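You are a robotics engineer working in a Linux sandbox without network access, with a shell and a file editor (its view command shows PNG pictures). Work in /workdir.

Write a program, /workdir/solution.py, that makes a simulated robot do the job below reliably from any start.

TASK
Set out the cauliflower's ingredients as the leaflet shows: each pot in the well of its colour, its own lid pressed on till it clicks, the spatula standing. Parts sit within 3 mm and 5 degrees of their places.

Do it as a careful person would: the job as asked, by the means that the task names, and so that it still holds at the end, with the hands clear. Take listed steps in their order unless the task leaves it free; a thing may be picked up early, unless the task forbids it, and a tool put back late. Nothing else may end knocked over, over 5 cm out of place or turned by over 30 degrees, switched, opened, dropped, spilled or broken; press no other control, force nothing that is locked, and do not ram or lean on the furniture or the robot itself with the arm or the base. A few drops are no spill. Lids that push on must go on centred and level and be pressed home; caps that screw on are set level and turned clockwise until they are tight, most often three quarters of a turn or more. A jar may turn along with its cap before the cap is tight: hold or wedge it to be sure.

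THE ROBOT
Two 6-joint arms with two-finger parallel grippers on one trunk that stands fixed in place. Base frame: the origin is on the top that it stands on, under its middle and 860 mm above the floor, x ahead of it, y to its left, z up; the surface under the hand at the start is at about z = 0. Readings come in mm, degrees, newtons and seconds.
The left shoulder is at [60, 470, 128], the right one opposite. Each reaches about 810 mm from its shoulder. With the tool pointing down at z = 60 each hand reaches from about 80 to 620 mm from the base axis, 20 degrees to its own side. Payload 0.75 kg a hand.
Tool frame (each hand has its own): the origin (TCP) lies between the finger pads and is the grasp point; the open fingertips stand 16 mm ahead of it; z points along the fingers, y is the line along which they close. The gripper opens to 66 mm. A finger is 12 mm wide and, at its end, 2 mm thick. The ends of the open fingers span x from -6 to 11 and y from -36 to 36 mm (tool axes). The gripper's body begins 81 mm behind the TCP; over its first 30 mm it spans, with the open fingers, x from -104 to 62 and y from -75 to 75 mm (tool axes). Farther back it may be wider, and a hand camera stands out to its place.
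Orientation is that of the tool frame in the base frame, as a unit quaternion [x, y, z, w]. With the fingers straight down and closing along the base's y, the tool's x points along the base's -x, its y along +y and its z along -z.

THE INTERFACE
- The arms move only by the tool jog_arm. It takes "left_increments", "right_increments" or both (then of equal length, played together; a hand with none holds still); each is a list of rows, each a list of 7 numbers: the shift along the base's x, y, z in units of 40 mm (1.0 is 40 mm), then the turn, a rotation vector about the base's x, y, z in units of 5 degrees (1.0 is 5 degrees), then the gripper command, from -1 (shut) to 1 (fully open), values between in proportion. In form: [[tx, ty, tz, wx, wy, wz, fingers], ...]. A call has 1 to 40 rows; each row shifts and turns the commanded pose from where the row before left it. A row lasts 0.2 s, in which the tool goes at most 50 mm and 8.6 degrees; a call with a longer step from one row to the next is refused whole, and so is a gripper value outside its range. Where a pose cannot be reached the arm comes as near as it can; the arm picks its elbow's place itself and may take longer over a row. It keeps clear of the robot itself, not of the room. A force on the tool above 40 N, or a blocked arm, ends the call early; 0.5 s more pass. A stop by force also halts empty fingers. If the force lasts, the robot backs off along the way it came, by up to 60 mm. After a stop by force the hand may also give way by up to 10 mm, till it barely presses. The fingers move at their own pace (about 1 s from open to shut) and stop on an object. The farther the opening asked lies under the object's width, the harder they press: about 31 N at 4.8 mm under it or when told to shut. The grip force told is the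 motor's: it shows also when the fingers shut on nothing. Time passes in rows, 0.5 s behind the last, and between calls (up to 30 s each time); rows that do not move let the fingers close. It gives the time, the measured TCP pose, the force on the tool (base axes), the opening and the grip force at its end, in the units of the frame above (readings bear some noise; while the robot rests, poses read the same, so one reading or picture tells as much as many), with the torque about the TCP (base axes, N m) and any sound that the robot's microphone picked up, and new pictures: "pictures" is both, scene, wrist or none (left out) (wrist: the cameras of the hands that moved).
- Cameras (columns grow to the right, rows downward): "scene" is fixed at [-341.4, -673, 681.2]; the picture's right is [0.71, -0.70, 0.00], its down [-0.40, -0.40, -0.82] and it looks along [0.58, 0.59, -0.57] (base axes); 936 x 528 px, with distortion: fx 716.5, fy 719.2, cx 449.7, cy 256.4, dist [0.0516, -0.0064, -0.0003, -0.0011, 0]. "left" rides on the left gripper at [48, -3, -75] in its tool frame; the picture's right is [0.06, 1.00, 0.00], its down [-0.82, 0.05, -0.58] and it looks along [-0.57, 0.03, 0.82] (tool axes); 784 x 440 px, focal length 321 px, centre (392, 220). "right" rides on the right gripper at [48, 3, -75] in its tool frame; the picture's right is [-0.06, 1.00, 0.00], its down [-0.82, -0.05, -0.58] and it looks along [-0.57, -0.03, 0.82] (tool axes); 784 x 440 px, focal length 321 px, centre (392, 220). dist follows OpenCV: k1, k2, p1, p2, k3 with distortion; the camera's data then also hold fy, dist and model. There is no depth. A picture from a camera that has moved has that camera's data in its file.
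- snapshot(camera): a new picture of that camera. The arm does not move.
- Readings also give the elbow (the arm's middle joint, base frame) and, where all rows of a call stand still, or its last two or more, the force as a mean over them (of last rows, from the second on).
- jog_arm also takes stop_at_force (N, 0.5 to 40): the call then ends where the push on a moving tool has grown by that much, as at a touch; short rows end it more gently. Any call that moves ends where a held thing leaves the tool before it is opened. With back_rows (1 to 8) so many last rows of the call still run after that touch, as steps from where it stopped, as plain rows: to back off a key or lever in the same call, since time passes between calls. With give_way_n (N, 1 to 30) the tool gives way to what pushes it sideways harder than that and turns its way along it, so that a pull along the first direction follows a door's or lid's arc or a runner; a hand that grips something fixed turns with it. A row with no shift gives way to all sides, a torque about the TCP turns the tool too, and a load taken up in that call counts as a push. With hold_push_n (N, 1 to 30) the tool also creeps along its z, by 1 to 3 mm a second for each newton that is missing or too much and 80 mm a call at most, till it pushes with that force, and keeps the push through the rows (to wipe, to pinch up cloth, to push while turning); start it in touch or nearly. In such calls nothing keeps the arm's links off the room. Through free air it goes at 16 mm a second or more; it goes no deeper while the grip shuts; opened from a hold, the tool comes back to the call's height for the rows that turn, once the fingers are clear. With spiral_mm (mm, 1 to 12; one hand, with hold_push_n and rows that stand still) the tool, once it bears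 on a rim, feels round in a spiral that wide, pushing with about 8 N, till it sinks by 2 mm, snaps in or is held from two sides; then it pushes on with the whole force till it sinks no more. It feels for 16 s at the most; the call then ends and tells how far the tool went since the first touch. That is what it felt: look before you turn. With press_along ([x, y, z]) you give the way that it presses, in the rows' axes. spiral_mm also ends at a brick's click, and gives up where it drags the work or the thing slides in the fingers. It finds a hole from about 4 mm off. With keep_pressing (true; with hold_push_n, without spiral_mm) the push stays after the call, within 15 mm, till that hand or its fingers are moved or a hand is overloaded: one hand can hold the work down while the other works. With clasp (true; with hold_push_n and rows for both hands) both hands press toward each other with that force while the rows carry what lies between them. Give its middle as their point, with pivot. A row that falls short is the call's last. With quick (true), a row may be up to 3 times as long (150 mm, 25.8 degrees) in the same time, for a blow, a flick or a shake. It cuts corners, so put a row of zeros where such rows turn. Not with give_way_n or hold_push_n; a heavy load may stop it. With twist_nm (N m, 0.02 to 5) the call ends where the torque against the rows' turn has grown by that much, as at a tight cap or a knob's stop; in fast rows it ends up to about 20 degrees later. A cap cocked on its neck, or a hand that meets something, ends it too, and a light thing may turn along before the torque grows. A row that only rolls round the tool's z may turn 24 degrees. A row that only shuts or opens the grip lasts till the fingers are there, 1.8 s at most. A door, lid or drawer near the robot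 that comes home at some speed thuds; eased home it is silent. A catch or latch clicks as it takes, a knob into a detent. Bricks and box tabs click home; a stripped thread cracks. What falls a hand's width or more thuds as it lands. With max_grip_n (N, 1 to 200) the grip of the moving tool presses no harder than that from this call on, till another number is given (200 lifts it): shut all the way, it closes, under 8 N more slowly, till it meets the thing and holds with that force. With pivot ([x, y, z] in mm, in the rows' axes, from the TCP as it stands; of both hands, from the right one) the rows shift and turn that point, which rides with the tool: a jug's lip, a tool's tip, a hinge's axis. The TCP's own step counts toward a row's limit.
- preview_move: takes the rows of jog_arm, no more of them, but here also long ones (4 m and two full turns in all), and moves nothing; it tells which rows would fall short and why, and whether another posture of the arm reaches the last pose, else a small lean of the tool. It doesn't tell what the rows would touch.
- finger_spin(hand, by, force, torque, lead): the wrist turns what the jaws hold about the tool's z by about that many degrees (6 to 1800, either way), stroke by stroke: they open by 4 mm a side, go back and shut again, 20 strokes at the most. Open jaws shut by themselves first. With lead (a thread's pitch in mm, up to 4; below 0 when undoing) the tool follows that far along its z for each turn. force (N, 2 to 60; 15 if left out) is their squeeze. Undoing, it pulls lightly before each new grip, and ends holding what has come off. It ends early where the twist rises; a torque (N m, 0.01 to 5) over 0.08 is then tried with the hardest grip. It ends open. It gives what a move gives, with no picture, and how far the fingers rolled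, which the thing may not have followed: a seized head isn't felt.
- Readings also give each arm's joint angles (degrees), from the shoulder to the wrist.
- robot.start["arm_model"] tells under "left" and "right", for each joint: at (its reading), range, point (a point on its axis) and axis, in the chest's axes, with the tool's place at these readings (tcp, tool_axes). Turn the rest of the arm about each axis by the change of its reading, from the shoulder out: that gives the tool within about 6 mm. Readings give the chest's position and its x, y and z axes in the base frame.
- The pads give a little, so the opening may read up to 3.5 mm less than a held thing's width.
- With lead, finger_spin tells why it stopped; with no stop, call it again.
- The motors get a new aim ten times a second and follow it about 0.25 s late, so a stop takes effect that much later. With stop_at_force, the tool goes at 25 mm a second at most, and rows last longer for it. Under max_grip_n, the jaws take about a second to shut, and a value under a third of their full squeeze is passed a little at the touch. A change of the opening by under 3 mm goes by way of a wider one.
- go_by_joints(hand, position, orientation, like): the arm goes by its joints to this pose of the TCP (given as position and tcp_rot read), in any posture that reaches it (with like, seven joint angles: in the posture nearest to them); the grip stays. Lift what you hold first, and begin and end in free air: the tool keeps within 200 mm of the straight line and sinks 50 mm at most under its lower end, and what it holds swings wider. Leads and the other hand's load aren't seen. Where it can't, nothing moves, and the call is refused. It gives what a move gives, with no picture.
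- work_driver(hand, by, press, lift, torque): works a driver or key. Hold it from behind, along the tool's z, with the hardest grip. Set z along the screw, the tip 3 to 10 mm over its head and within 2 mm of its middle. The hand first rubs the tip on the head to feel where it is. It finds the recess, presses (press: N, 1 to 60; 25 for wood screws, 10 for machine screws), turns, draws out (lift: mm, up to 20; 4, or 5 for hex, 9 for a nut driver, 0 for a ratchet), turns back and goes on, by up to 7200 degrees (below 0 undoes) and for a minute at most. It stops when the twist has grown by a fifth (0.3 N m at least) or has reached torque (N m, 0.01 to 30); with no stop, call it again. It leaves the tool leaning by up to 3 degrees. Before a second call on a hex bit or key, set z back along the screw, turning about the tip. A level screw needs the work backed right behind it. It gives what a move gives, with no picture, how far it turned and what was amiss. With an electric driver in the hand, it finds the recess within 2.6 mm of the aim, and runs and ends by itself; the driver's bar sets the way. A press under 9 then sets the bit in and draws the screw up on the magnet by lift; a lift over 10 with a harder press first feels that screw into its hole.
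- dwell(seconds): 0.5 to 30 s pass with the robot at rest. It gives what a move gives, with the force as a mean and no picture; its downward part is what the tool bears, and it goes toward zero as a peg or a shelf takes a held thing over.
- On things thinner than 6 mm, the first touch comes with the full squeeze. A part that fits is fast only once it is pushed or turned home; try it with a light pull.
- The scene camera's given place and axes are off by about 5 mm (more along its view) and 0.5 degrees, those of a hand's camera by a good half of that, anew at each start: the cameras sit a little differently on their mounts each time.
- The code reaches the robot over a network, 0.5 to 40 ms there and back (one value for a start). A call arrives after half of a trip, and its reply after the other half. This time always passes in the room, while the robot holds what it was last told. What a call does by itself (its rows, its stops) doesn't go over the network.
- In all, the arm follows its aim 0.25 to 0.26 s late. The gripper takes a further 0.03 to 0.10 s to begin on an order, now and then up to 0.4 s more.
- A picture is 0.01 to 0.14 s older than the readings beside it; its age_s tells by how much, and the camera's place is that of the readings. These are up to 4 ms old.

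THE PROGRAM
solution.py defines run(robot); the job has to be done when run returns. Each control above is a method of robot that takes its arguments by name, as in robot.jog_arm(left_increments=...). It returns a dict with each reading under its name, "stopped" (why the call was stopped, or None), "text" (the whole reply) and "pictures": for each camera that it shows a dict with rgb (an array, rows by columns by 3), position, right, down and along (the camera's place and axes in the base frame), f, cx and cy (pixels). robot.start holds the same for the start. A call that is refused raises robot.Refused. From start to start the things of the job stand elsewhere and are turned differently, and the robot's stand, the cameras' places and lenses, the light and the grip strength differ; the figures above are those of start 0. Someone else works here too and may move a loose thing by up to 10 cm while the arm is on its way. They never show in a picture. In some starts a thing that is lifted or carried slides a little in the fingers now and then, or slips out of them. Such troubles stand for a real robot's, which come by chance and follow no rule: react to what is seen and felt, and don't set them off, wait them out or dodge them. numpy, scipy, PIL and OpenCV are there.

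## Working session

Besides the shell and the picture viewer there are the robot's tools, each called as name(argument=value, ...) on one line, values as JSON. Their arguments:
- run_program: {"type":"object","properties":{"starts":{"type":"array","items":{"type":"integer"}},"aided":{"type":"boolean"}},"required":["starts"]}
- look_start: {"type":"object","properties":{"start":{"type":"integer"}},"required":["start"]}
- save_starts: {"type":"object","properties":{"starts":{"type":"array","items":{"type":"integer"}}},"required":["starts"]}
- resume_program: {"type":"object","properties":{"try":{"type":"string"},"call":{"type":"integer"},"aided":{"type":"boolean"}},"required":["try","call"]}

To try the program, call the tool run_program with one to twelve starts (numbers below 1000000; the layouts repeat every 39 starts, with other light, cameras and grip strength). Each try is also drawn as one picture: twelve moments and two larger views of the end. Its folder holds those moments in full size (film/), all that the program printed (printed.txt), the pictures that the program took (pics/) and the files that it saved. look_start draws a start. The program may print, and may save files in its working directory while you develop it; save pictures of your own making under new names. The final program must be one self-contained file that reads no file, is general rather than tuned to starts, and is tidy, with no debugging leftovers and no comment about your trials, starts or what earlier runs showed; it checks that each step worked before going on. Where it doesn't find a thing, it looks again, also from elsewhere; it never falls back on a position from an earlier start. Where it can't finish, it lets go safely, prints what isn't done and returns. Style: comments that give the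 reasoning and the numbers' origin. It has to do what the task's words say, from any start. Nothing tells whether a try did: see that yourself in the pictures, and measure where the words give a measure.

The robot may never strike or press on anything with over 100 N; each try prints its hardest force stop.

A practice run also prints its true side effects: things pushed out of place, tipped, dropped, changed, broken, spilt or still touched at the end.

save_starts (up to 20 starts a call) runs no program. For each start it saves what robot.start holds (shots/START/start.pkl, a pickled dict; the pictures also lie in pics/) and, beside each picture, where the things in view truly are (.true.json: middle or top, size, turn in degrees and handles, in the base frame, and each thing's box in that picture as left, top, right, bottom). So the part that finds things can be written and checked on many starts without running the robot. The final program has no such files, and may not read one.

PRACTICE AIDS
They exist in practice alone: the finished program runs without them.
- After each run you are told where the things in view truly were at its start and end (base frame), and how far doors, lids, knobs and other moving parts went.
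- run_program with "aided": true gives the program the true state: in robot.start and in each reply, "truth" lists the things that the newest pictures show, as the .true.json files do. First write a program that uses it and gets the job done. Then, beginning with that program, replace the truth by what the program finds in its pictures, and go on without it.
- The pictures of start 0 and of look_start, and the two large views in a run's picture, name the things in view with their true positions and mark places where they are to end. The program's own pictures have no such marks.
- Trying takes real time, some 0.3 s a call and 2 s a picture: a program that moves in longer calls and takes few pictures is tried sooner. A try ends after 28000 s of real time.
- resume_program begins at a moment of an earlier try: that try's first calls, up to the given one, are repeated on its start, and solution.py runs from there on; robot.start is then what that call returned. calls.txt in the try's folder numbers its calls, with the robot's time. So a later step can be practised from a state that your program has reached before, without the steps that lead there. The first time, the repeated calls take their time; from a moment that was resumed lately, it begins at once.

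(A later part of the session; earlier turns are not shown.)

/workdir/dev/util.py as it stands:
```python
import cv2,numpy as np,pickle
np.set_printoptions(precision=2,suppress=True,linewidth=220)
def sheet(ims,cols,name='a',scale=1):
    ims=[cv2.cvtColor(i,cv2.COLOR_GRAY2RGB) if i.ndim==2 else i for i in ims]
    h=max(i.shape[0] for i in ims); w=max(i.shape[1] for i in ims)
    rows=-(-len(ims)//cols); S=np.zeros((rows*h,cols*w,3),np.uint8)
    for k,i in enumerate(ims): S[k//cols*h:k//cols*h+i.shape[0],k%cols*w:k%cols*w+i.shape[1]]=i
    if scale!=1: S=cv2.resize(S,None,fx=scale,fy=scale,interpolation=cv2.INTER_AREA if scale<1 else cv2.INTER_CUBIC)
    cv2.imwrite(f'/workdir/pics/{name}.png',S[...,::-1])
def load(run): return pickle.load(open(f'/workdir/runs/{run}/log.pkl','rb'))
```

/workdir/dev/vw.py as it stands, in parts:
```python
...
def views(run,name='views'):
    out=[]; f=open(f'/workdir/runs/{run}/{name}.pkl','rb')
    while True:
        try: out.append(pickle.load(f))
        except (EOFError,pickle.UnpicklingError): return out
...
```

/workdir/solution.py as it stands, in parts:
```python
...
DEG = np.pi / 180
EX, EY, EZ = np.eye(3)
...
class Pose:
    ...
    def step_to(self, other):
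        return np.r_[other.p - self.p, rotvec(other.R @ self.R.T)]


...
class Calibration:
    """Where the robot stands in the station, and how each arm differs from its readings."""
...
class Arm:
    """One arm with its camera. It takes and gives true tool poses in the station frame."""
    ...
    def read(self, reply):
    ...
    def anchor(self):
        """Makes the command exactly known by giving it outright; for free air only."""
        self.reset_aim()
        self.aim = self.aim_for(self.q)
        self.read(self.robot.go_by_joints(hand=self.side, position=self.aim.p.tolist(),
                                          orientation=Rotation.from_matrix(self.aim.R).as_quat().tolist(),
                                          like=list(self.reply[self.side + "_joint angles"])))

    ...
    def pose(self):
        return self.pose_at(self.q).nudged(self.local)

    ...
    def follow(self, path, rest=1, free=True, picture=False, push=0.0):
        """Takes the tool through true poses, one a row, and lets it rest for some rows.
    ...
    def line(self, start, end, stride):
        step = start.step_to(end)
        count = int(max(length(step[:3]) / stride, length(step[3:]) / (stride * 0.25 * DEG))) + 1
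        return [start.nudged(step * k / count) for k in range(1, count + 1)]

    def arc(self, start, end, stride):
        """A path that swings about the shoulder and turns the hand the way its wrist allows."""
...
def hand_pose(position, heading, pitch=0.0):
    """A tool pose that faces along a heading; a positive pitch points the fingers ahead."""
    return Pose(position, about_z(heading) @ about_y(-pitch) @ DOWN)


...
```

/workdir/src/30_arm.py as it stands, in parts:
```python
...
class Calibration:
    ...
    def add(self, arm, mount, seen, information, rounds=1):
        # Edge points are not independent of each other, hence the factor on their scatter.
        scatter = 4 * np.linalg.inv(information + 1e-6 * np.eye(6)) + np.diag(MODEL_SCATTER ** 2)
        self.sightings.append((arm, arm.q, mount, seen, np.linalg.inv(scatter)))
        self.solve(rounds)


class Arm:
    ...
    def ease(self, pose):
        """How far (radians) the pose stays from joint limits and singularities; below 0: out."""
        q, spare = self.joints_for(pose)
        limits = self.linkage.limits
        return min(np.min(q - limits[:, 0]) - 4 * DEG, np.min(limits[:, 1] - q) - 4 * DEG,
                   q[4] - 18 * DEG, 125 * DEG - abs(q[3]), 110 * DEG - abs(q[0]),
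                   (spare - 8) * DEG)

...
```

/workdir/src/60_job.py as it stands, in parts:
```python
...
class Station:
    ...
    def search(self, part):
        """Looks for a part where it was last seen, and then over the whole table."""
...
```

```bash
cd /workdir; n() { awk -v a=$2 -v b=$3 '{c=substr($1,2)+0} c>=a && c<=b' runs/$1/notes.txt | cut -c1-170; }; n 013_start9 164 345 | grep -v settle | head -110
```

```text
[164 393s] locate purple lid 0.88 4 [-164.78 -197.74 7.56] [-0. -0. 1.]
[164 393s] plan purple lid right 0.00 [-163.44 -194.51 22.06] [ 0. 0. -1.] [ 50.47 -113.53 88.5 ] [-0. -0. -1.] True
[165 395s] hover purple lid 0.85 [-0.2 0.24 0.13] [0. 0. 1.]
[167 399s] at grasp [ 0.89 -1.42 -1.13] [-0.08 0.07 0.28]
[169 401s] at grasp [ 0.56 -1.27 -0.56] [-0. -0.12 0.7 ]
[170 402s] gripped 33.20 32.80 [-0.51 0.11 1.53]
[171 407s] hold 0.83 [3.29 0.11 5.22] moved [ 0.39 0.14 -0.54] 0.85 33.20
[175 414s] >> ['heard: snap']
[175 414s] lower 0 2N [-0.29 -0.53 0.26] [ 0.14 -0.07] [-0.4 -0.1 6.8]
[176 415s] lower 0 6N [-0.14 -0.48 -0.13] [ 0.15 -0.04] [-1.9 -0.8 13.5]
[179 419s] check purple lid 0.78 1.27 1.85 [-0.47 -0.81 0.41] [0.97 1.58]
[180 422s] locate teal lid 0.85 3 [-123.81 -391.03 19.28] [-0. -0. 1.]
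[180 422s] plan teal lid right 0.00 [-120.57 -389.69 33.78] [ 0. 0. -1.] [ 49.75 -40.97 88.5 ] [-0. -0. -1.] True
[181 425s] hover teal lid 0.84 [-0.03 -0.1 0.01] [-0. -0. 1.]
[183 428s] at grasp [-0.49 0.19 0.39] [0. 0.01 0.03]
[184 430s] gripped 43.50 32.90 [ 0.95 0.36 -0.11]
[185 436s] hold 0.82 [2.65 0.14 5.46] moved [ 0.19 0.13 -1.17] 0.43 43.50
[189 442s] >> ['heard: snap']
[189 442s] lower 0 2N [ 0.37 -0.83 -0.08] [0.33 0.02] [-1.5 -0.8 5.8]
[190 443s] lower 0 6N [ 0.54 -0.71 -0.28] [ 0.3 -0.02] [-0.1 -0.4 13. ]
[193 447s] check teal lid 0.79 0.83 1.68 [-0.08 -0.29 0.63] [0.48 1.61]
[194 451s] locate yellow lid 0.83 3 [ 168.09 -335.85 8.32] [-0. 0. 1.]
[194 451s] plan yellow lid right 8.00 [ 169.87 -336.59 23.2 ] [ 0.13 -0.05 -0.99] [48.97 33.68 88.88] [ 0.07 0.12 -0.99] True
[195 455s] hover yellow lid 0.93 [-0.04 0.18 0.5 ] [-0. 0. 1.]
[197 458s] at grasp [-0.51 1.05 -0.12] [-0.05 -0.24 -0.16]
[198 460s] gripped 43.00 32.50 [1.75 0.5 1.82]
[199 467s] hold 0.84 [1.57 0.15 4.29] moved [ 0.38 0.14 -0.65] 0.29 43.00
[203 474s] lower 0 2N [-0.55 -0.11 1.05] [ 0.05 -0.17] [-1. -1.5 7. ]
[204 474s] >> ['heard: snap']
[204 474s] lower 0 6N [-0.29 -0.32 -0.17] [ 0.1 -0.03] [-0.6 0.2 13.4]
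[207 478s] check yellow lid 0.78 0.74 1.05 [-0.36 0.58 0.43] [0.41 0.96]
[208 481s] locate orange lid 0.69 4 [139.37 -92.86 15.46] [ 0.41 -0. 0.91]
[209 485s] locate orange lid 0.74 4 [139.07 -92.83 16.09] [ 0.41 -0. 0.91]
[209 485s] plan orange lid right 24.00 [144.04 -92.88 30.27] [-0. 0. -1.] [-189.51 13.82 22.97] [-0.16 0.38 -0.91] False
[210 492s] hover orange lid 0.86 [ 0.07 -0.07 0.44] [0.42 0. 0.91]
[212 496s] at grasp [ 0.38 -0.03 -0.56] [-0.18 -0.19 -0.06]
[213 497s] gripped 53.50 32.90 [0.51 0.47 3.36]
[215 508s] hold 0.77 [1.39 0.22 2.62] moved [ 0.19 0.23 -0.91] 0.40 53.50
[217 510s] lower 0 2N [ 0.63 -0.68 -0.1 ] [ 0.03 -0.03] [-0.7 -0.5 6.3]
[221 518s] locate orange lid 0.69 1 [-189.91 14.63 7.75] [ 0. -0. 1.]
[221 518s] plan orange lid left 0.00 [-189.91 11.13 22.25] [-0. 0. -1.] [ 50.47 109.53 88.5 ] [-0. 0. -1.] True
[223 529s] hover orange lid 0.26 [ 0.02 0.51 -0.95] [0. 0. 1.]
[223 529s] TROUBLE the orange lid is no longer where it was
[229 539s] found orange lid 0.48 [ 19.33 113.15 93.71] [ 0.68 -0.03 -0.73]
[230 542s] locate orange lid 0.50 1 [ 36. 120.92 80.2 ] [ 0.02 -0.01 1. ]
[231 546s] locate orange lid 0.45 1 [ 34.73 111.34 79.09] [ 0.08 -0.01 1. ]
[232 550s] found orange lid 0.43 [ 35.12 126.18 82.95] [-0.01 0. 1. ]
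[233 554s] locate orange lid 0 1 None
[234 558s] found orange lid 0.43 [ 34.94 126.29 82.5 ] [0.01 0.06 1. ]
[235 561s] locate orange lid 0.52 1 [ 35.11 117.89 79.11] [ 0.06 -0.02 1. ]
[236 565s] locate orange lid 0.42 1 [ 44.36 122.96 76. ] [0.16 0.09 0.98]
[237 567s] found orange lid 0.49 [ 35.38 125.72 82.97] [0.01 0.05 1. ]
[238 570s] locate orange lid 0.50 1 [ 38.44 122.59 78.76] [-0.01 -0.03 1. ]
[238 570s] plan orange lid left 0.00 [ 40.82 119.63 93.18] [ 0.01 0.03 -1. ] [ 50.47 109.53 88.5 ] [-0. 0. -1.] True
[239 572s] hover orange lid 0.07 [0.17 0.14 0.02] [ 0.03 -0.03 1. ]
[239 572s] found orange lid 0.41 [ 41.21 117.03 74.23] [0.16 0.3 0.94]
[239 572s] TROUBLE the orange lid is no longer where it was
[244 578s] locate orange lid 0.54 1 [ 38.96 121.61 79.01] [ 0.06 -0.06 1. ]
[245 582s] locate orange lid 0.48 1 [ 34.95 111.27 79.48] [ 0.09 -0. 1. ]
[246 588s] locate orange lid 0 1 None
[247 592s] found orange lid 0.48 [ 35.1 124.65 82.62] [0.03 0.04 1. ]
[248 594s] locate orange lid 0.46 1 [ 35.02 117.44 79.1 ] [ 0.07 -0.02 1. ]
[249 598s] locate orange lid 0.44 1 [ 44.33 123.36 76.74] [0.11 0.04 0.99]
[250 601s] found orange lid 0.50 [ 34.84 125.84 83.65] [0.03 0.01 1. ]
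[251 603s] locate orange lid 0 1 None
[251 603s] TROUBLE the orange lid cannot be made out
[255 608s] found orange lid 0.45 [ 34.99 126.41 82.36] [-0. 0.06 1. ]
[256 610s] locate orange lid 0.47 1 [ 38.73 122.55 77.97] [-0.04 -0.03 1. ]
[257 614s] locate orange lid 0.43 1 [ 37.22 111.27 76.54] [-0.45 0.11 0.88]
[258 618s] found orange lid 0.48 [ 35.44 126.01 82.45] [0. 0.04 1. ]
[259 622s] locate orange lid 0.42 1 [ 49.69 124.84 80.53] [ 0.06 -0.04 1. ]
[260 626s] found orange lid 0.43 [ 35.35 126.23 81.54] [-0.02 0.05 1. ]
[261 628s] locate orange lid 0.52 1 [ 35.17 117.98 79.08] [ 0.07 -0.01 1. ]
[262 632s] locate orange lid 0.44 1 [ 44.02 123.51 77. ] [-0.03 0.02 1. ]
[263 635s] found orange lid 0.51 [ 34.97 125.71 82.98] [0.02 0.03 1. ]
[264 637s] locate orange lid 0 1 None
[264 637s] TROUBLE the orange lid cannot be made out
[268 642s] found orange lid 0.46 [ 35.31 126.12 82.02] [-0.01 0.05 1. ]
[269 644s] locate orange lid 0.51 1 [ 39.24 121.99 77.1 ] [-0.03 -0.03 1. ]
[270 648s] locate orange lid 0.47 1 [ 34.86 111.32 78.77] [ 0.08 -0.01 1. ]
[271 654s] locate orange lid 0 1 None
[272 658s] found orange lid 0.52 [ 35.2 124.5 82.74] [0.02 0.04 1. ]
[273 661s] locate orange lid 0.43 1 [ 36.93 117.32 76.47] [-0.37 -0. 0.93]
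[274 664s] found orange lid 0.42 [ 38.15 124.19 77.27] [-0.37 0.22 0.9 ]
[275 666s] locate orange lid 0 1 None
[276 669s] found orange lid 0.45 [ 35.25 125.79 81.57] [0.02 0.09 1. ]
[277 671s] locate orange lid 0.49 1 [ 38.52 122.53 79.12] [ 0.03 -0.03 1. ]
[277 671s] plan orange lid left 0.00 [ 41.45 119.67 93.46] [-0.03 0.03 -1. ] [ 50.47 109.53 88.5 ] [-0. 0. -1.] True
[278 673s] hover orange lid 0.08 [-0.13 0.15 0.75] [ 0.05 -0.04 1. ]
[278 673s] found orange lid 0.45 [ 42.06 117.42 75.41] [0.2 0.41 0.89]
[278 673s] TROUBLE the orange lid is no longer where it was
[283 679s] locate orange lid 0.50 1 [ 38.71 121.8 79.61] [ 0.06 -0.08 0.99]
[284 683s] locate orange lid 0.42 1 [ 37.35 111.08 76.68] [-0.41 0.16 0.9 ]
[285 687s] found orange lid 0.42 [ 38.92 123.2 75.66] [0.08 0.32 0.94]
[286 691s] locate orange lid 0 1 None
[295 726s] found orange lid 0.40 [ 47.37 116.3 65.35] [ 0.33 -0.16 0.93]
[296 730s] locate orange lid 0.51 1 [ 36.63 116.42 76.51] [ 0.08 -0.01 1. ]
[297 734s] locate orange lid 0.45 1 [ 44.19 123.62 77.4 ] [-0.04 0.02 1. ]
[298 736s] locate orange lid 0 1 None
[298 736s] TROUBLE the orange lid cannot be made out
[302 741s] found orange lid 0.47 [ 37.42 125.23 80.08] [-0.03 0.05 1. ]
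[303 743s] locate orange lid 0.41 1 [ 40. 121.25 75.12] [-0.07 -0.03 1. ]
[304 745s] found orange lid 0.41 [ 37.33 124.8 78.71] [-0.05 0.09 0.99]
[305 749s] locate orange lid 0.41 1 [ 36.98 111.52 76.4 ] [-0.41 0.17 0.89]
[306 753s] found orange lid 0.44 [ 36.05 125.54 80.69] [-0.02 0.07 1. ]
[307 757s] locate orange lid 0.41 1 [ 49.79 124.61 79.56] [ 0.06 -0.03 1. ]
[308 761s] found orange lid 0.45 [ 35.48 126.1 81.52] [0.01 0.07 1. ]
[309 764s] locate orange lid 0.49 1 [ 35.27 117.84 79.24] [ 0.04 -0.03 1. ]
[310 768s] locate orange lid 0.47 1 [ 43.89 123.69 77.76] [0.03 0.01 1. ]
[311 771s] locate orange lid 0.41 1 [ 44.54 117.62 66.76] [-0.16 0.16 0.97]
```

```bash
cd /workdir; for r in 2 5 12 13; do echo == $r; grep -h -B3 -A1 "heard" runs/013_start$r/notes.txt | grep "heard\|lower\|check" | cut -c1-130 | head -60; done
```

```text
== 2
[151 385s] lower 0 2N [ 0.77 -0.61 0.2 ] [0.03 0.23] [-0.5 0.7 6.9]
[152 386s] >> ['heard: snap']
[152 386s] lower 0 6N [ 0.45 -0.83 -0.51] [-0.03 0.24] [ 0.3 1.7 12.8]
[167 421s] >> ['heard: snap']
[167 421s] lower 0 2N [-0.24 -0.26 0.48] [-0.26 0.02] [-1.5 0.2 4.1]
[180 450s] >> ['heard: snap']
[180 450s] lower 0 2N [ 0.14 -0.03 -0.17] [-0.11 0.03] [ 0.2 -1.9 7.9]
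[194 478s] lower 0 2N [-0.06 0.6 0.71] [-0.09 -0.43] [1.2 1.1 9.9]
[195 479s] lower 0 6N [-0.09 0.24 0.61] [-0.06 -0.34] [-1.2 -1.5 9.9]
[196 480s] >> ['heard: snap']
[196 480s] lower 0 10N [-0.19 0.07 -0.17] [ 0.07 -0.24] [ 0.5 1.9 16.5]
[210 507s] >> ['heard: snap']
[210 507s] lower 0 2N [-0.24 -0.26 0.26] [ 0.17 -0.05] [-0.9 0.3 5.8]
[224 536s] >> ['heard: snap']
[224 536s] lower 0 2N [-0.11 0.06 0.01] [ 0.08 -0.14] [-0.6 1.2 7.9]
[238 568s] >> ['heard: snap']
[238 568s] lower 0 2N [ 0.11 -0.07 0.43] [-0.03 0.04] [-0.1 -2.7 7.8]
== 5
[186 488s] >> ['heard: snap']
[186 488s] lower 0 2N [ 0.31 -0.26 -0.25] [ 0.14 -0.07] [-1. -1.2 6.2]
[198 512s] >> ['heard: snap']
[198 512s] lower 0 2N [-0.49 -0.81 0.28] [-0.07 -0.21] [ 0.4 -0.5 5.6]
[211 538s] >> ['heard: snap']
[211 538s] lower 0 2N [ 0.01 -0.69 -0.27] [0.05 0.09] [-1.2 -0.8 6.8]
[287 677s] lower 0 2N [-0.12 -0.12 0.36] [ 0.07 -0.04] [-0.5 0.4 4.9]
[288 678s] lower 0 6N [-0.08 -0.03 0.14] [ 0.03 -0.1 ] [ 0.1 0. 13.4]
[289 678s] >> ['heard: snap']
[289 678s] lower 0 10N [-0.23 -0.11 -0.03] [ 0.06 -0.07] [ 0.2 0.9 18.2]
[290 680s] >> ['heard: pop']
[291 681s] >> ['heard: snap']
[292 682s] check green lid 0.79 1.39 1.74 [-1.21 0.53 -0.11] [0.94 1.47]
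[760 2175s] lower 0 2N [0.57 0.44 0.9 ] [-0.02 -0.09] [ 0. -0.2 7.1]
[761 2176s] >> ['heard: snap']
[761 2176s] lower 0 6N [0.38 0.39 0.59] [ 0.08 -0.09] [-1. -0.7 13.3]
[773 2200s] >> ['heard: snap']
[773 2200s] lower 0 2N [-0.28 -0.14 0.41] [-0.11 0.02] [-0.9 -0.7 7.4]
== 12
[168 420s] lower 0 2N [0.33 0.22 0.98] [ 0.02 -0.03] [-1.1 -0.9 6. ]
[169 421s] lower 0 6N [0.4 0.13 0.91] [ 0.02 -0.02] [1.2 1.1 9.2]
[170 422s] >> ['heard: snap']
[170 422s] lower 0 10N [ 0.01 -0.18 -0.3 ] [0.09 0.05] [ 0.1 0.9 16.2]
[184 456s] >> ['heard: snap']
[184 456s] lower 0 2N [ 1.27 -0.43 -0.31] [-0.02 0.05] [-0.5 0.8 8. ]
[198 482s] >> ['heard: snap']
[198 482s] lower 0 2N [ 0.59 0.54 -0.33] [-0.09 0.1 ] [-0.8 -0.2 5.6]
[289 648s] >> ['heard: snap']
[289 648s] lower 0 2N [ 0.19 -0.05 -0.59] [ 0.25 -0.05] [-0.1 0.6 8.5]
[305 677s] lower 0 2N [-0.34 -0.32 -0.57] [0.11 0.06] [0.1 0.5 3. ]
[306 678s] >> ['heard: snap']
[306 678s] lower 0 6N [-0.19 -0.03 -1.01] [0.09 0.03] [-0.5 -0.4 10.3]
[320 707s] lower 0 2N [-0.36 -0.88 0.34] [0.07 0.14] [0.3 0.5 2. ]
[321 708s] >> ['heard: snap']
[321 708s] lower 0 6N [-0.26 -0.85 -0.78] [ 0.08 -0.05] [ 2.1 4.6 12. ]
== 13
[168 432s] >> ['heard: snap']
[168 432s] lower 0 2N [-0.18 0.18 -0.29] [-0.04 -0.32] [-0.1 0.2 8.7]
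[181 459s] >> ['heard: snap']
[181 459s] lower 0 2N [ 0.04 0.4 -0.42] [0.11 0.02] [-0.5 0.1 10.4]
[197 490s] lower 0 6N [0.33 0.81 2.13] [-0.22 -0.17] [-0.6 -1.6 13. ]
[198 491s] lower 0 10N [0.35 1.1 1.81] [-0.29 -0.29] [-0.2 -0.9 19.9]
[199 492s] lower 0 15N [0.39 0.87 1.11] [-0.22 -0.25] [ 0.3 2. 22.6]
[200 493s] >> ['heard: snap']
[289 649s] >> ['heard: pop']
[290 650s] lower 0 2N [ 0.23 -0.27 1.22] [-0.21 0.35] [-0.1 -0.5 6.2]
[291 651s] >> ['heard: snap']
[291 651s] lower 0 6N [ 0.7 0.09 -0.16] [-0.18 0.21] [-1.4 0.9 11.6]
[292 652s] >> ['heard: pop']
[293 654s] >> ['heard: snap']
[294 656s] check yellow lid 0.75 1.11 1.02 [0.45 1.1 0.13] [0.98 0.26]
[364 761s] >> ['heard: pop']
[365 768s] >> ['heard: snap']
[383 796s] lower 0 6N [-0.4 -0.81 -0.16] [0.01 0.12] [ 0.5 1.9 11.2]
[384 797s] lower 0 10N [-0.4 -0.89 -0.25] [-0.03 0.17] [ 2.2 0.5 17.1]
[385 798s] lower 0 15N [-0.49 -0.95 -0.15] [0. 0.14] [ 0.7 1.8 21.1]
[387 801s] >> ['heard: pop']
[391 807s] >> ['heard: snap']
[391 807s] lower 0 2N [-0.11 -1.02 -0.1 ] [-0.05 0.01] [-0.7 -0.4 6.4]
[477 1054s] >> ['heard: snap']
[477 1054s] lower 0 2N [-0.13 -1.11 0.35] [ 0.17 -0.06] [-1.3 -0.6 2.9]
[492 1086s] >> ['heard: snap']
[492 1086s] lower 0 2N [-0.21 0.39 0.44] [ 0.01 -0.05] [-2. -1.8 8.1]
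[508 1123s] lower 0 2N [ 0.4 -0.43 1.76] [-0.02 -0.22] [-1.1 -1.5 5.7]
[509 1124s] lower 0 6N [-0.09 -0.47 1.5 ] [ 0.08 -0.02] [-1. -2.8 13.2]
[510 1125s] lower 0 10N [-0.21 -0.24 1.32] [ 0.07 -0.06] [-1.8 -2.9 17.1]
[511 1126s] >> ['heard: snap']
[511 1126s] lower 0 15N [-0.5 -0.12 -0.16] [0.07 0.18] [-2.6 -4.2 20.8]
```

```bash
cd /workdir; python3 dev/vw.py 013_start9 221,223,210,229 2 1 raw
```

```text
(no output)
```

View /workdir/pics/a.png

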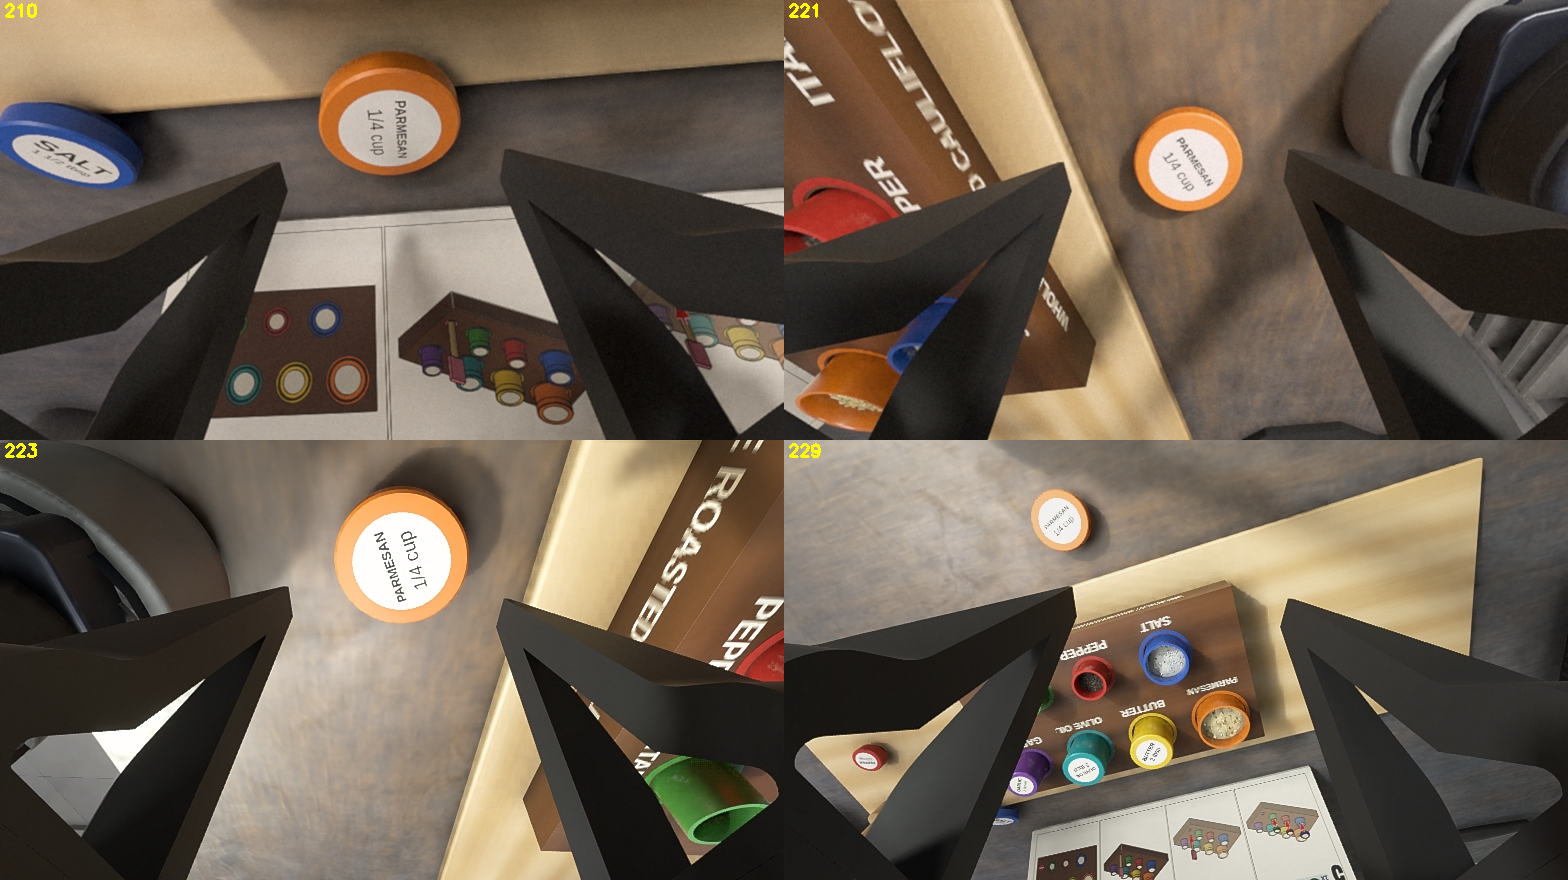

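```bash
cd /workdir; python3 - <<'E'
import sys; sys.path.insert(0,'dev')
from vw import *
V=views('013_start9'); print(len(V)); d=[x for x in V if x['call']==223][0]
for t in d['truth']: print(t)
print(d['base'])
E
du -sh runs/*/views.pkl; cat dev/util.py; ls runs/013_start9 | head; ls shots/0 shots/0/pics
```

```text
163
{'name': 'orange parmesan pot', 'centre': [367.0, 112.0, 52.0], 'size': [54.0, 54.0, 40.0], 'yaw': 57.0, 'tilt': 0, 'foot_top_z': [32.0, 72.0]}
{'name': 'yellow butter pot', 'centre': [368.0, 33.0, 52.0], 'size': [44.0, 44.0, 40.0], 'yaw': -153.0, 'tilt': 0, 'foot_top_z': [32.0, 72.0]}
{'name': 'teal oil pot', 'centre': [368.0, -44.0, 52.0], 'size': [44.0, 44.0, 40.0], 'yaw': 113.0, 'tilt': 0, 'foot_top_z': [32.0, 72.0]}
{'name': 'purple garlic pot', 'centre': [368.0, -117.0, 52.0], 'size': [34.0, 34.0, 40.0], 'yaw': -49.0, 'tilt': 0, 'foot_top_z': [32.0, 72.0]}
{'name': 'blue salt pot', 'centre': [280.0, 76.0, 52.0], 'size': [44.0, 44.0, 40.0], 'yaw': 62.0, 'tilt': 0, 'foot_top_z': [32.0, 72.0]}
{'name': 'red pepper pot', 'centre': [279.0, -3.0, 52.0], 'size': [34.0, 34.0, 40.0], 'yaw': 34.0, 'tilt': 0, 'foot_top_z': [32.0, 72.0]}
{'name': 'green herbs pot', 'centre': [280.0, -74.0, 52.0], 'size': [34.0, 34.0, 40.0], 'yaw': 44.0, 'tilt': 0, 'foot_top_z': [32.0, 72.0]}
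{'name': 'pink mini spatula', 'centre': [405.0, -370.0, 75.0], 'size': [26.0, 12.0, 125.0], 'yaw': -90.0, 'tilt': 0, 'foot_top_z': [12.0, 137.0]}
{'name': 'orange parmesan lid', 'centre': [130.0, 15.0, 8.0], 'size': [55.0, 55.0, 16.0], 'yaw': 112.0, 'tilt': 0, 'foot_top_z': [0.0, 16.0]}
{'name': 'yellow butter lid', 'centre': [368.0, 33.0, 74.0], 'size': [45.0, 45.0, 16.0], 'yaw': 139.0, 'tilt': 0, 'foot_top_z': [66.0, 82.0]}
{'name': 'teal oil lid', 'centre': [368.0, -44.0, 74.0], 'size': [45.0, 45.0, 16.0], 'yaw': -77.0, 'tilt': 0, 'foot_top_z': [66.0, 82.0]}
{'name': 'purple garlic lid', 'centre': [368.0, -117.0, 74.0], 'size': [35.0, 35.0, 16.0], 'yaw': 148.0, 'tilt': 0, 'foot_top_z': [66.0, 82.0]}
{'name': 'blue salt lid', 'centre': [461.0, -228.0, 15.0], 'size': [45.0, 45.0, 16.0], 'yaw': 18.0, 'tilt': 29, 'foot_top_z': [-5.0, 36.0]}
{'name': 'red pepper lid', 'centre': [315.0, -329.0, 20.0], 'size': [35.0, 35.0, 16.0], 'yaw': -109.0, 'tilt': 0, 'foot_top_z': [12.0, 28.0]}
{'name': 'green herbs lid', 'centre': [464.0, -409.0, 11.0], 'size': [35.0, 35.0, 16.0], 'yaw': 32.0, 'tilt': 14, 'foot_top_z': [-3.0, 24.0]}
{'name': 'walnut prep block', 'centre': [320.0, 0.0, 30.0], 'size': [310.0, 180.0, 36.0], 'yaw': -90.0, 'tilt': 0, 'foot_top_z': [12.0, 48.0]}
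(array([-321.01,   -2.04,    0.  ]), array([[ 1.  , -0.01,  0.  ],
       [ 0.01,  1.  ,  0.  ],
       [ 0.  ,  0.  ,  1.  ]]))
14M	runs/006_start0/views.pkl
11M	runs/006_start27/views.pkl
77M	runs/007_start10/views.pkl
59M	runs/007_start2/views.pkl
75M	runs/007_start6/views.pkl
62M	runs/007_start9/views.pkl
14M	runs/010_start2/views.pkl
12M	runs/010_start5/views.pkl
16M	runs/010_start9/views.pkl
52M	runs/013_start12/views.pkl
75M	runs/013_start13/views.pkl
42M	runs/013_start2/views.pkl
191M	runs/013_start5/views.pkl
72M	runs/013_start9/views.pkl
import cv2,numpy as np,pickle
np.set_printoptions(precision=2,suppress=True,linewidth=220)
def sheet(ims,cols,name='a',scale=1):
    ims=[cv2.cvtColor(i,cv2.COLOR_GRAY2RGB) if i.ndim==2 else i for i in ims]
    h=max(i.shape[0] for i in ims); w=max(i.shape[1] for i in ims)
    rows=-(-len(ims)//cols); S=np.zeros((rows*h,cols*w,3),np.uint8)
    for k,i in enumerate(ims): S[k//cols*h:k//cols*h+i.shape[0],k%cols*w:k%cols*w+i.shape[1]]=i
    if scale!=1: S=cv2.resize(S,None,fx=scale,fy=scale,interpolation=cv2.INTER_AREA if scale<1 else cv2.INTER_CUBIC)
    cv2.imwrite(f'/workdir/pics/{name}.png',S[...,::-1])
def load(run): return pickle.load(open(f'/workdir/runs/{run}/log.pkl','rb'))
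calls.txt
film
film.png
moves.pkl
notes.txt
pics
printed.txt
solution.py
views.pkl
shots/0:
pics
start.pkl

shots/0/pics:
000_left.json
000_left.png
000_left.true.json
000_right.json
000_right.png
000_right.true.json
000_scene.json
000_scene.png
000_scene.true.json
```

```bash
cd /workdir; df -h . | tail -1; du -sh runs; grep -h "out of reach" runs/013_*/notes.txt | cut -c1-260 | sort | uniq -c | sort -rn | head -5; grep -n -B8 -A6 -m1 "out of reach" runs/013_start12/notes.txt | cut -c1-200; grep -n -B6 -A4 -m1 "out of reach" runs/013_start5/notes.txt | cut -c1-200; grep -m3 "meet" runs/013_start12/calls.txt | cut -c1-400; head -c 600 runs/013_start12/calls.txt
```

```text
/dev/vda        252G  3.8G   78G   5% /
2.0G	runs
      1 [275 652s] >> ['right hand out of reach, approached as far as the arm can: row 3 (row 3: the arm would mee']
      1 [267 637s] >> ['right hand out of reach, approached as far as the arm can: row 3 (row 3: the arm would mee']
      1 [263 591s] >> ['right hand out of reach, approached as far as the arm can: row 1 (row 1: the arm would mee']
      1 [259 624s] >> ['right hand out of reach, approached as far as the arm can: row 3 (row 3: the arm would mee']
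      1 [255 578s] >> ['right hand out of reach, approached as far as the arm can: row 1 (row 1: the arm would mee']
173-[198 482s] lower 0 2N [ 0.59 0.54 -0.33] [-0.09 0.1 ] [-0.8 -0.2 5.6]
174-[199 483s] lower 0 6N [ 0.56 0.39 -0.47] [-0.09 0.11] [ 0.4 1.2 14.8]
175-[202 487s] check yellow lid 0.83 0.80 1.25 [-0.07 0.81 -0.42] [0.59 1.1 ]
176-[203 492s] locate orange lid 0.57 3 [ -87.39 -372.02 19.87] [-0. 0. 1.]
177-[204 496s] locate orange lid 0.66 4 [ -87.61 -371.93 20.15] [-0. -0. 1.]
178-[204 496s] plan orange lid right 16.00 [ -87.37 -371.7 35.19] [ 0.19 0.19 -0.96] [ 48.17 112.29 89.04] [ 0.14 0.24 -0.96] True
179-[205 499s] hover orange lid 0.90 [-0.24 -0.55 0.56] [-0. -0. 1.]
180-[206 501s] settle [0.75 0.14 0.42]
181:[207 502s] >> ['right hand out of reach, approached as far as the arm can: row 1 (row 1: the arm would mee']
182-[207 502s] at grasp [-2.43 -1.52 19.02] [-0.01 -0.05 -0. ]
183-[207 502s] TROUBLE the fingers did not get down round the orange lid
184-[212 508s] locate orange lid 0.79 4 [ -87.5 -372.02 20.48] [-0. 0. 1.]
185-[212 508s] plan orange lid right 16.00 [ -87.27 -371.78 35.52] [ 0.19 0.19 -0.96] [ 48.17 112.29 89.04] [ 0.14 0.24 -0.96] True
186-[213 512s] hover orange lid 0.88 [-0.45 -0.37 0.15] [-0. -0. 1.]
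187-[214 514s] settle [0.03 1.76 0.16]
183-[212 539s] lower 0 6N [ 0.13 -0.42 -0.41] [0.14 0.07] [-1.5 -1. 11.4]
184-[215 543s] check yellow lid 0.81 0.43 1.20 [-0.17 0.49 0.06] [0.56 1.06]
185-[216 547s] locate orange lid 0.88 2 [-174.99 -263.89 7.91] [0. 0. 1.]
186-[216 547s] plan orange lid right 16.00 [-174.99 -263.56 22.95] [-0. 0.28 -0.96] [ 48.17 112.29 89.04] [ 0.14 0.24 -0.96] True
187-[217 550s] hover orange lid 0.90 [-0.02 -0.12 -0.34] [ 0. -0. 1.]
188-[218 552s] settle [ 0.04 -0.86 -0.24]
189:[219 553s] >> ['right hand out of reach, approached as far as the arm can: row 3 (row 3: the arm would mee']
190-[219 553s] at grasp [-1.3 -0.71 5.77] [-0.06 0.28 -0.16]
191-[219 553s] TROUBLE the fingers did not get down round the orange lid
192-[224 560s] locate orange lid 0.90 3 [-174.98 -263.92 7.89] [ 0. -0. 1.]
193-[224 560s] plan orange lid right 16.00 [-174.98 -263.58 22.93] [-0. 0.28 -0.96] [ 48.17 112.29 89.04] [ 0.14 0.24 -0.96] True
1 0.8 s go_by_joints
2 3.9 s jog_arm
3 4.6 s go_by_joints
4 7.4 s jog_arm
5 10.7 s jog_arm
6 12.8 s jog_arm
7 14.9 s jog_arm
8 17.6 s jog_arm
9 21.3 s jog_arm
10 26.3 s jog_arm
11 29.4 s jog_arm
12 32.6 s jog_arm
13 36.0 s jog_arm
14 38.6 s jog_arm
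15 41.0 s jog_arm
16 43.7 s jog_arm
17 47.7 s jog_arm
18 51.0 s jog_arm
19 54.1 s jog_arm
20 57.6 s jog_arm
21 62.7 s jog_arm
22 65.8 s jog_arm
23 69.0 s jog_arm
24 72.4 s jog_arm
25 75.0 s jog_arm
26 77.6 s jog_arm
27 80.2 s jog_arm
28 83.4 s jog_arm
29 95.5 s jog_arm
30 99.4 s jog_arm
31 107.8 s jog_arm
32 109.8 s jog_arm
33 111.3 s jog_arm
34 112
```

```bash
cd /workdir; python3 - <<'E'
import pickle,numpy as np
np.set_printoptions(precision=1,suppress=True,linewidth=200)
s=pickle.load(open('shots/0/start.pkl','rb'))
print(s.keys()); print(s['arm_model']['right']); print(s['text'][:1500])
E
```

```text
dict_keys(['stopped', 'text', 'time', 'left_position', 'left_tcp_rot', 'left_force', 'left_wrist_torque', 'left_width', 'left_gripper_force', 'left_joint angles', 'left_elbow', 'right_position', 'right_tcp_rot', 'right_force', 'right_wrist_torque', 'right_width', 'right_gripper_force', 'right_joint angles', 'right_elbow', 'chest position', 'chest axes', 'pictures', 'arm_model'])
{'at': [-0.25, -2.25, 0.0, 79.79, 0.05, 103.61, -0.32], 'range': [[-175.0, 175.0], [-104.0, 70.0], [0.0, 0.0], [2.0, 178.0], [-175.0, 175.0], [-105.0, 126.0], [-175.0, 175.0]], 'point': [[60.0, -470.0, -48.0], [60.0, -470.0, 0.0], [60.0, -470.0, 0.0], [107.7, -470.2, 302.1], [303.0, -471.1, 345.3], [400.6, -471.5, 366.9], [398.5, -471.4, 262.2]], 'axis': [[0.0, 0.0, 1.0], [0.0044, 1.0, 0.0], [0.0, 0.0, 0.0], [0.0044, 1.0, 0.0], [0.9764, -0.0043, 0.2159], [0.0042, 1.0, 0.0008], [-0.02, 0.0009, -0.9998]], 'slides': [False, False, False, False, False, False, False], 'tcp': [396.7, -471.3, 167.2], 'tool_axes': [[-0.9998, -0.0007, 0.0192], [-0.0007, 1.0, 0.0009], [-0.0192, 0.0009, -0.9998]]}
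time: 0.0
left_position: [293.8, 198.0, 302.6]
left_tcp_rot: [0.002, 1.0, 0.008, -0.007]
left_force: [-0.2, -0.8, -0.3]
left_wrist_torque: [0.0, -0.01, -0.03]
left_width: 65.9
left_gripper_force: 0.0
left_joint angles: [49.3, 2.6, 0.0, 72.5, 0.1, 106.1, 49.1]
left_elbow: [108.0, 414.9, 424.9]
right_position: [396.6, -471.4, 295.2]
right_tcp_rot: [0.0, 1.0, 0.001, -0.01]
right_force: [-0.4, 0.0, 0.8]
right_wrist_torque: [-0.03, 0.01, 0.0]
right_width: 65.9
right_gripper_force: 0.1
right_joint angles: [-0.2, -2.3, 0.0, 79.8, 0.0, 103.6, -0.3]
right_elbow: [108.0, -470.0, 430.0]
chest position: [0.1, -0.2, 128.1]
chest axes: [[1.0, 0.0, 0.0], [0.0, 1.0, 0.0], [0.0, 0.0, 1.0]]
```

```bash
cd /workdir; cat > dev/e6.py <<'E'

def run(robot):
    import pickle
    cal=Calibration(); arms=[Arm(robot,s,cal) for s in ('left','right')]
    for arm in arms:
        arm.anchor(); sh=arm.linkage.shoulder
        high = arm.pose + EZ * max(0, 300 - arm.pose.p[2])
        arm.follow(arm.line(arm.pose, high, 34)+arm.arc(high,hand_pose([280,.9*sh[1],330],0),34))
    arm=arms[1]; sh=arm.linkage.shoulder; b=45*DEG; u=np.array([np.cos(b),np.sin(b),0]); out=[]
    arm.follow(arm.arc(arm.pose,hand_pose(sh*[1,1,0]+u*330+250*EZ,b),34))
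    for z in (15,40,90,160,280):
        for pitch in (-50,-25,0,12,24,40,55):
            for h in (0,45,90,135):
                rs=np.linspace(340,70,37); P=[hand_pose(sh*[1,1,0]+u*r+z*EZ,b+h*DEG,pitch*DEG) for r in rs]
                rows=[]; last=arm.aim
                for p in P:
                    s=last.step_to(p); rows.append(np.r_[s[:3]/40,s[3:]/(5*DEG),1].tolist()); last=p
                try: t=robot.preview_move(right_increments=rows)
                except robot.Refused as e: t=dict(text='REF '+str(e))
                out.append((z,pitch,h,{k:v for k,v in t.items() if k not in('pictures','truth')}))
    pickle.dump(out,open('out.pkl','wb'))
    print(out[60][3])
E
cat src/*.py dev/e6.py | grep -v '#dbg$' > solution.py
```

```text
(no output)
```

run_program(starts=[2], aided=true)

```text
start 2: the program ran to its end; ended at 11 s after 145 calls; force stops 0; side effects: none; picture: runs/014_start2/film.png
truly, at the start (base frame, mm): orange parmesan pot middle [45.0, 214.0, 20.0], turned 128.0 degrees; yellow butter pot middle [58.0, 299.0, 20.0], turned 119.0 degrees; teal oil pot middle [347.0, 374.0, 32.0], turned 80.0 degrees; purple garlic pot middle [290.0, 233.0, 32.0], turned 10.0 degrees; blue salt pot middle [164.0, 237.0, 32.0], turned 62.0 degrees; red pepper pot middle [376.0, 276.0, 20.0], turned -160.0 degrees; green herbs pot middle [285.0, 309.0, 32.0], turned 134.0 degrees; pink mini spatula middle [305.0, -370.0, 75.0], turned -90.0 degrees; orange parmesan lid middle [229.0, -203.0, 20.0], turned -88.0 degrees; yellow butter lid middle [274.0, -314.0, 20.0], turned -113.0 degrees; teal oil lid middle [81.0, -283.0, 16.0], turned 10.0 degrees; purple garlic lid middle [78.0, -139.0, 13.0], turned -118.0 degrees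; blue salt lid middle [385.0, -357.0, 8.0], turned -133.0 degrees; red pepper lid middle [161.0, -367.0, 20.0], turned -154.0 degrees; green herbs lid middle [312.0, -229.0, 20.0], turned -145.0 degrees; ingredient leaflet middle [510.0, 0.0, 133.0], turned -90.0 degrees
truly, at the end (base frame, mm): orange parmesan pot middle [45.0, 214.0, 20.0], turned 128.0 degrees; yellow butter pot middle [58.0, 299.0, 20.0], turned 119.0 degrees; teal oil pot middle [347.0, 374.0, 32.0], turned 80.0 degrees; purple garlic pot middle [290.0, 233.0, 32.0], turned 10.0 degrees; blue salt pot middle [164.0, 237.0, 32.0], turned 62.0 degrees; red pepper pot middle [376.0, 276.0, 20.0], turned -160.0 degrees; green herbs pot middle [285.0, 309.0, 32.0], turned 134.0 degrees; orange parmesan lid middle [229.0, -203.0, 20.0], turned -88.0 degrees; yellow butter lid middle [274.0, -314.0, 20.0], turned -113.0 degrees; teal oil lid middle [81.0, -283.0, 16.0], turned 10.0 degrees; purple garlic lid middle [78.0, -139.0, 13.0], turned -118.0 degrees; blue salt lid middle [385.0, -357.0, 8.0], turned -133.0 degrees; red pepper lid middle [161.0, -367.0, 20.0], turned -154.0 degrees; green herbs lid middle [312.0, -229.0, 20.0], turned -145.0 degrees; steel pot middle [335.0, 635.0, 139.0], turned -90.0 degrees; walnut prep block middle [220.0, 0.0, 30.0], turned -90.0 degrees
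{'stopped': None, 'text': "right hand would fall short: row 30, 31, 32, 33, 34, 35, 36, 37 (row 30: the arm would meet the robot's body; short by 6.0 mm and 0.0 degrees; no clear posture reaches the last pose from here)", 'right hand would fall short': "row 30, 31, 32, 33, 34, 35, 36, 37 (row 30: the arm would meet the robot's body; short by 6.0 mm and 0.0 degrees; no clear posture reaches the last pose from here)"}
```

```bash
cd /workdir; cat > dev/sc.py <<'E'
import sys,re; sys.path.insert(0,'/workdir/dev')
from vw import *
out=pickle.load(open('/workdir/runs/014_start2/out.pkl','rb')); rs=np.linspace(340,70,37)
start=pickle.load(open('/workdir/shots/2/start.pkl','rb')); cal=Calibration(); arms=[Arm(type('R',(),dict(start=start)),s,cal) for s in ('left','right')]
arm=arms[1]; sh=arm.linkage.shoulder; b=45*DEG; u=np.array([np.cos(b),np.sin(b),0])
why=set(); D=[]
for z,pitch,h,t in out:
    m=re.search(r'\(row (\d+): ([^;]*)',t['text'])
    r=rs[int(m.group(1))-1] if m else 0; w=m.group(2) if m else ''
    why.add(w); D.append((z,pitch,h,r,w))
if __name__=='__main__':
  print(why)
  for z in (15,40,90,160,280):
    for h in (0,45,90,135):
        print('z',z,'h',h,' '.join('%4.0f%s(%4.0f)'%(r,'*' if 'meet' in w else ' ',max([x for x in rs if arm.ease(hand_pose(sh*[1,1,0]+u*x+z*EZ,b+h*DEG,p*DEG))<0]+[0])) for zz,p,hh,r,w in D if zz==z and hh==h))
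E
python3 dev/sc.py
```

```text
{'', 'joint 5 at its end (1 is at the shoulder)', "the arm would meet the robot's body", 'joint 2 at its end (1 is at the shoulder)', 'joint 3 at its end (1 is at the shoulder)'}
z 15 h 0  108*(   0)  115*(   0)  130*(   0)  190*(  78)  205*( 340)  212*( 340)  235*( 340)
z 15 h 45  130*(   0)  138*(   0)  168*(   0)  175*(   0)  190*(   0)  212*(   0)  228*( 138)
z 15 h 90  168*(  70)  168*(   0)  168*(   0)  175*(   0)  175*(   0)  182*(   0)  175*(  92)
z 15 h 135  220*( 152)  198*(  85)  168*(   0)  160*(   0)  145*(   0)  138*(  78)  138*( 130)
z 40 h 0  122*(   0)  122*(   0)  122*(   0)  138*(   0)  190*(  78)  212*( 340)  220 ( 340)
z 40 h 45  145*(   0)  138*(   0)  160*(   0)  175*(   0)  182*(   0)  198*(   0)  228*(  70)
z 40 h 90  160*(  70)  168*(   0)  168*(   0)  168*(   0)  168*(   0)  168*(   0)  168*(   0)
z 40 h 135  220*( 152)  182*(  85)  168*(   0)  160*(   0)  145*(   0)  145*(   0)  145*( 108)
z 90 h 0  122*(   0)  122*(   0)  115*(   0)  115*(   0)  115*(  78)  152*( 340)  175*( 340)
z 90 h 45  145*(   0)  145*(   0)  138*(   0)  138*(   0)  138*(   0)  145*(   0)  160*(   0)
z 90 h 90  145*(  70)  145*(   0)  145*(   0)  152*(   0)  152*(   0)  152*(   0)  152*(   0)
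z 90 h 135  182*( 152)  138*(  85)  138*(   0)  138*(   0)  138*(   0)  145*(   0)  145*(  70)
z 160 h 0    0 ( 340)    0 (   0)    0 (   0)    0 (   0)    0 (  78)    0 ( 122)  100 ( 340)
z 160 h 45    0 (   0)    0 (   0)    0 (   0)    0 (   0)   85*(   0)  115*(   0)  138*(   0)
z 160 h 90   92*(  70)   70*(   0)    0 (   0)    0 (   0)    0 (   0)   85*(   0)   92*(   0)
z 160 h 135  130*( 152)   85*(  85)    0 (   0)    0 (   0)    0 (   0)    0 (   0)    0 (   0)
z 280 h 0  340 ( 340)   70 ( 340)    0 (   0)    0 (   0)    0 (  78)    0 ( 122)    0 ( 160)
z 280 h 45  340 ( 340)    0 ( 108)    0 (   0)    0 (   0)    0 (  70)   92 ( 108)  115 ( 130)
z 280 h 90  115 ( 138)    0 (  78)    0 (   0)    0 (   0)    0 (  78)   92 ( 115)  122 ( 152)
z 280 h 135  108 ( 152)    0 (  85)    0 (   0)    0 (   0)    0 ( 100)  340 ( 340)  340 ( 340)
```

```bash
cd /workdir; python3 - <<'E'
s=open('dev/e6.py').read()
i=s.index("    for z in (15"); j=s.index("    pickle.dump")
s=s[:i]+'''    rng=np.random.default_rng(1)
    for b in np.array([0,20,45,70,90,110])*DEG:
        u=np.array([np.cos(b),np.sin(b),0])
        arm.follow(arm.arc(arm.pose,hand_pose(sh*[1,1,0]+u*300+300*EZ,b),34))
        for k in range(150):
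                z=rng.choice([rng.uniform(15,55),rng.uniform(15,170)]); pitch=rng.choice([rng.uniform(-25,25),rng.uniform(-52,52)]); h=rng.uniform(-130,130); g=rng.choice([-.2,.5,1])
                rs=np.linspace(255,84,39); P=[hand_pose(sh*[1,1,0]+u*r+z*EZ,b+h*DEG,pitch*DEG) for r in rs]
                rows=[]; last=arm.aim
                for p in P:
                    s=last.step_to(p); rows.append(np.r_[s[:3]/40,s[3:]/(5*DEG),g].tolist()); last=p
                try: t=robot.preview_move(right_increments=rows)
                except robot.Refused as e: t=dict(text='REF '+str(e))
                out.append((b,z,pitch,h,g,t['text']))
'''+s[j:].replace("print(out[60][3])","")
open('dev/e7.py','w').write(s)
E
cat src/*.py dev/e7.py | grep -v '#dbg$' > solution.py
```

```text
(no output)
```

run_program(starts=[2], aided=true)

```text
start 2: the program ran to its end; ended at 25 s after 911 calls; force stops 0; side effects: none; picture: runs/015_start2/film.png
truly, at the start (base frame, mm): orange parmesan pot middle [45.0, 214.0, 20.0], turned 128.0 degrees; yellow butter pot middle [58.0, 299.0, 20.0], turned 119.0 degrees; teal oil pot middle [347.0, 374.0, 32.0], turned 80.0 degrees; purple garlic pot middle [290.0, 233.0, 32.0], turned 10.0 degrees; blue salt pot middle [164.0, 237.0, 32.0], turned 62.0 degrees; red pepper pot middle [376.0, 276.0, 20.0], turned -160.0 degrees; green herbs pot middle [285.0, 309.0, 32.0], turned 134.0 degrees; pink mini spatula middle [305.0, -370.0, 75.0], turned -90.0 degrees; orange parmesan lid middle [229.0, -203.0, 20.0], turned -88.0 degrees; yellow butter lid middle [274.0, -314.0, 20.0], turned -113.0 degrees; teal oil lid middle [81.0, -283.0, 16.0], turned 10.0 degrees; purple garlic lid middle [78.0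, -139.0, 13.0], turned -118.0 degrees; blue salt lid middle [385.0, -357.0, 8.0], turned -133.0 degrees; red pepper lid middle [161.0, -367.0, 20.0], turned -154.0 degrees; green herbs lid middle [312.0, -229.0, 20.0], turned -145.0 degrees; ingredient leaflet middle [510.0, 0.0, 133.0], turned -90.0 degrees
truly, at the end (base frame, mm): orange parmesan pot middle [45.0, 214.0, 20.0], turned 128.0 degrees; yellow butter pot middle [58.0, 299.0, 20.0], turned 119.0 degrees; teal oil pot middle [347.0, 374.0, 32.0], turned 80.0 degrees; purple garlic pot middle [290.0, 233.0, 32.0], turned 10.0 degrees; blue salt pot middle [164.0, 237.0, 32.0], turned 62.0 degrees; red pepper pot middle [376.0, 276.0, 20.0], turned -160.0 degrees; green herbs pot middle [285.0, 309.0, 32.0], turned 134.0 degrees; pink mini spatula middle [305.0, -370.0, 75.0], turned -90.0 degrees; orange parmesan lid middle [229.0, -203.0, 20.0], turned -88.0 degrees; yellow butter lid middle [274.0, -314.0, 20.0], turned -113.0 degrees; teal oil lid middle [81.0, -283.0, 16.0], turned 10.0 degrees; purple garlic lid middle [78.0, -139.0, 13.0], turned -118.0 degrees; blue salt lid middle [385.0, -357.0, 8.0], turned -133.0 degrees; red pepper lid middle [161.0, -367.0, 20.0], turned -154.0 degrees; green herbs lid middle [312.0, -229.0, 20.0], turned -145.0 degrees; steel pot middle [335.0, 635.0, 139.0], turned -90.0 degrees
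```

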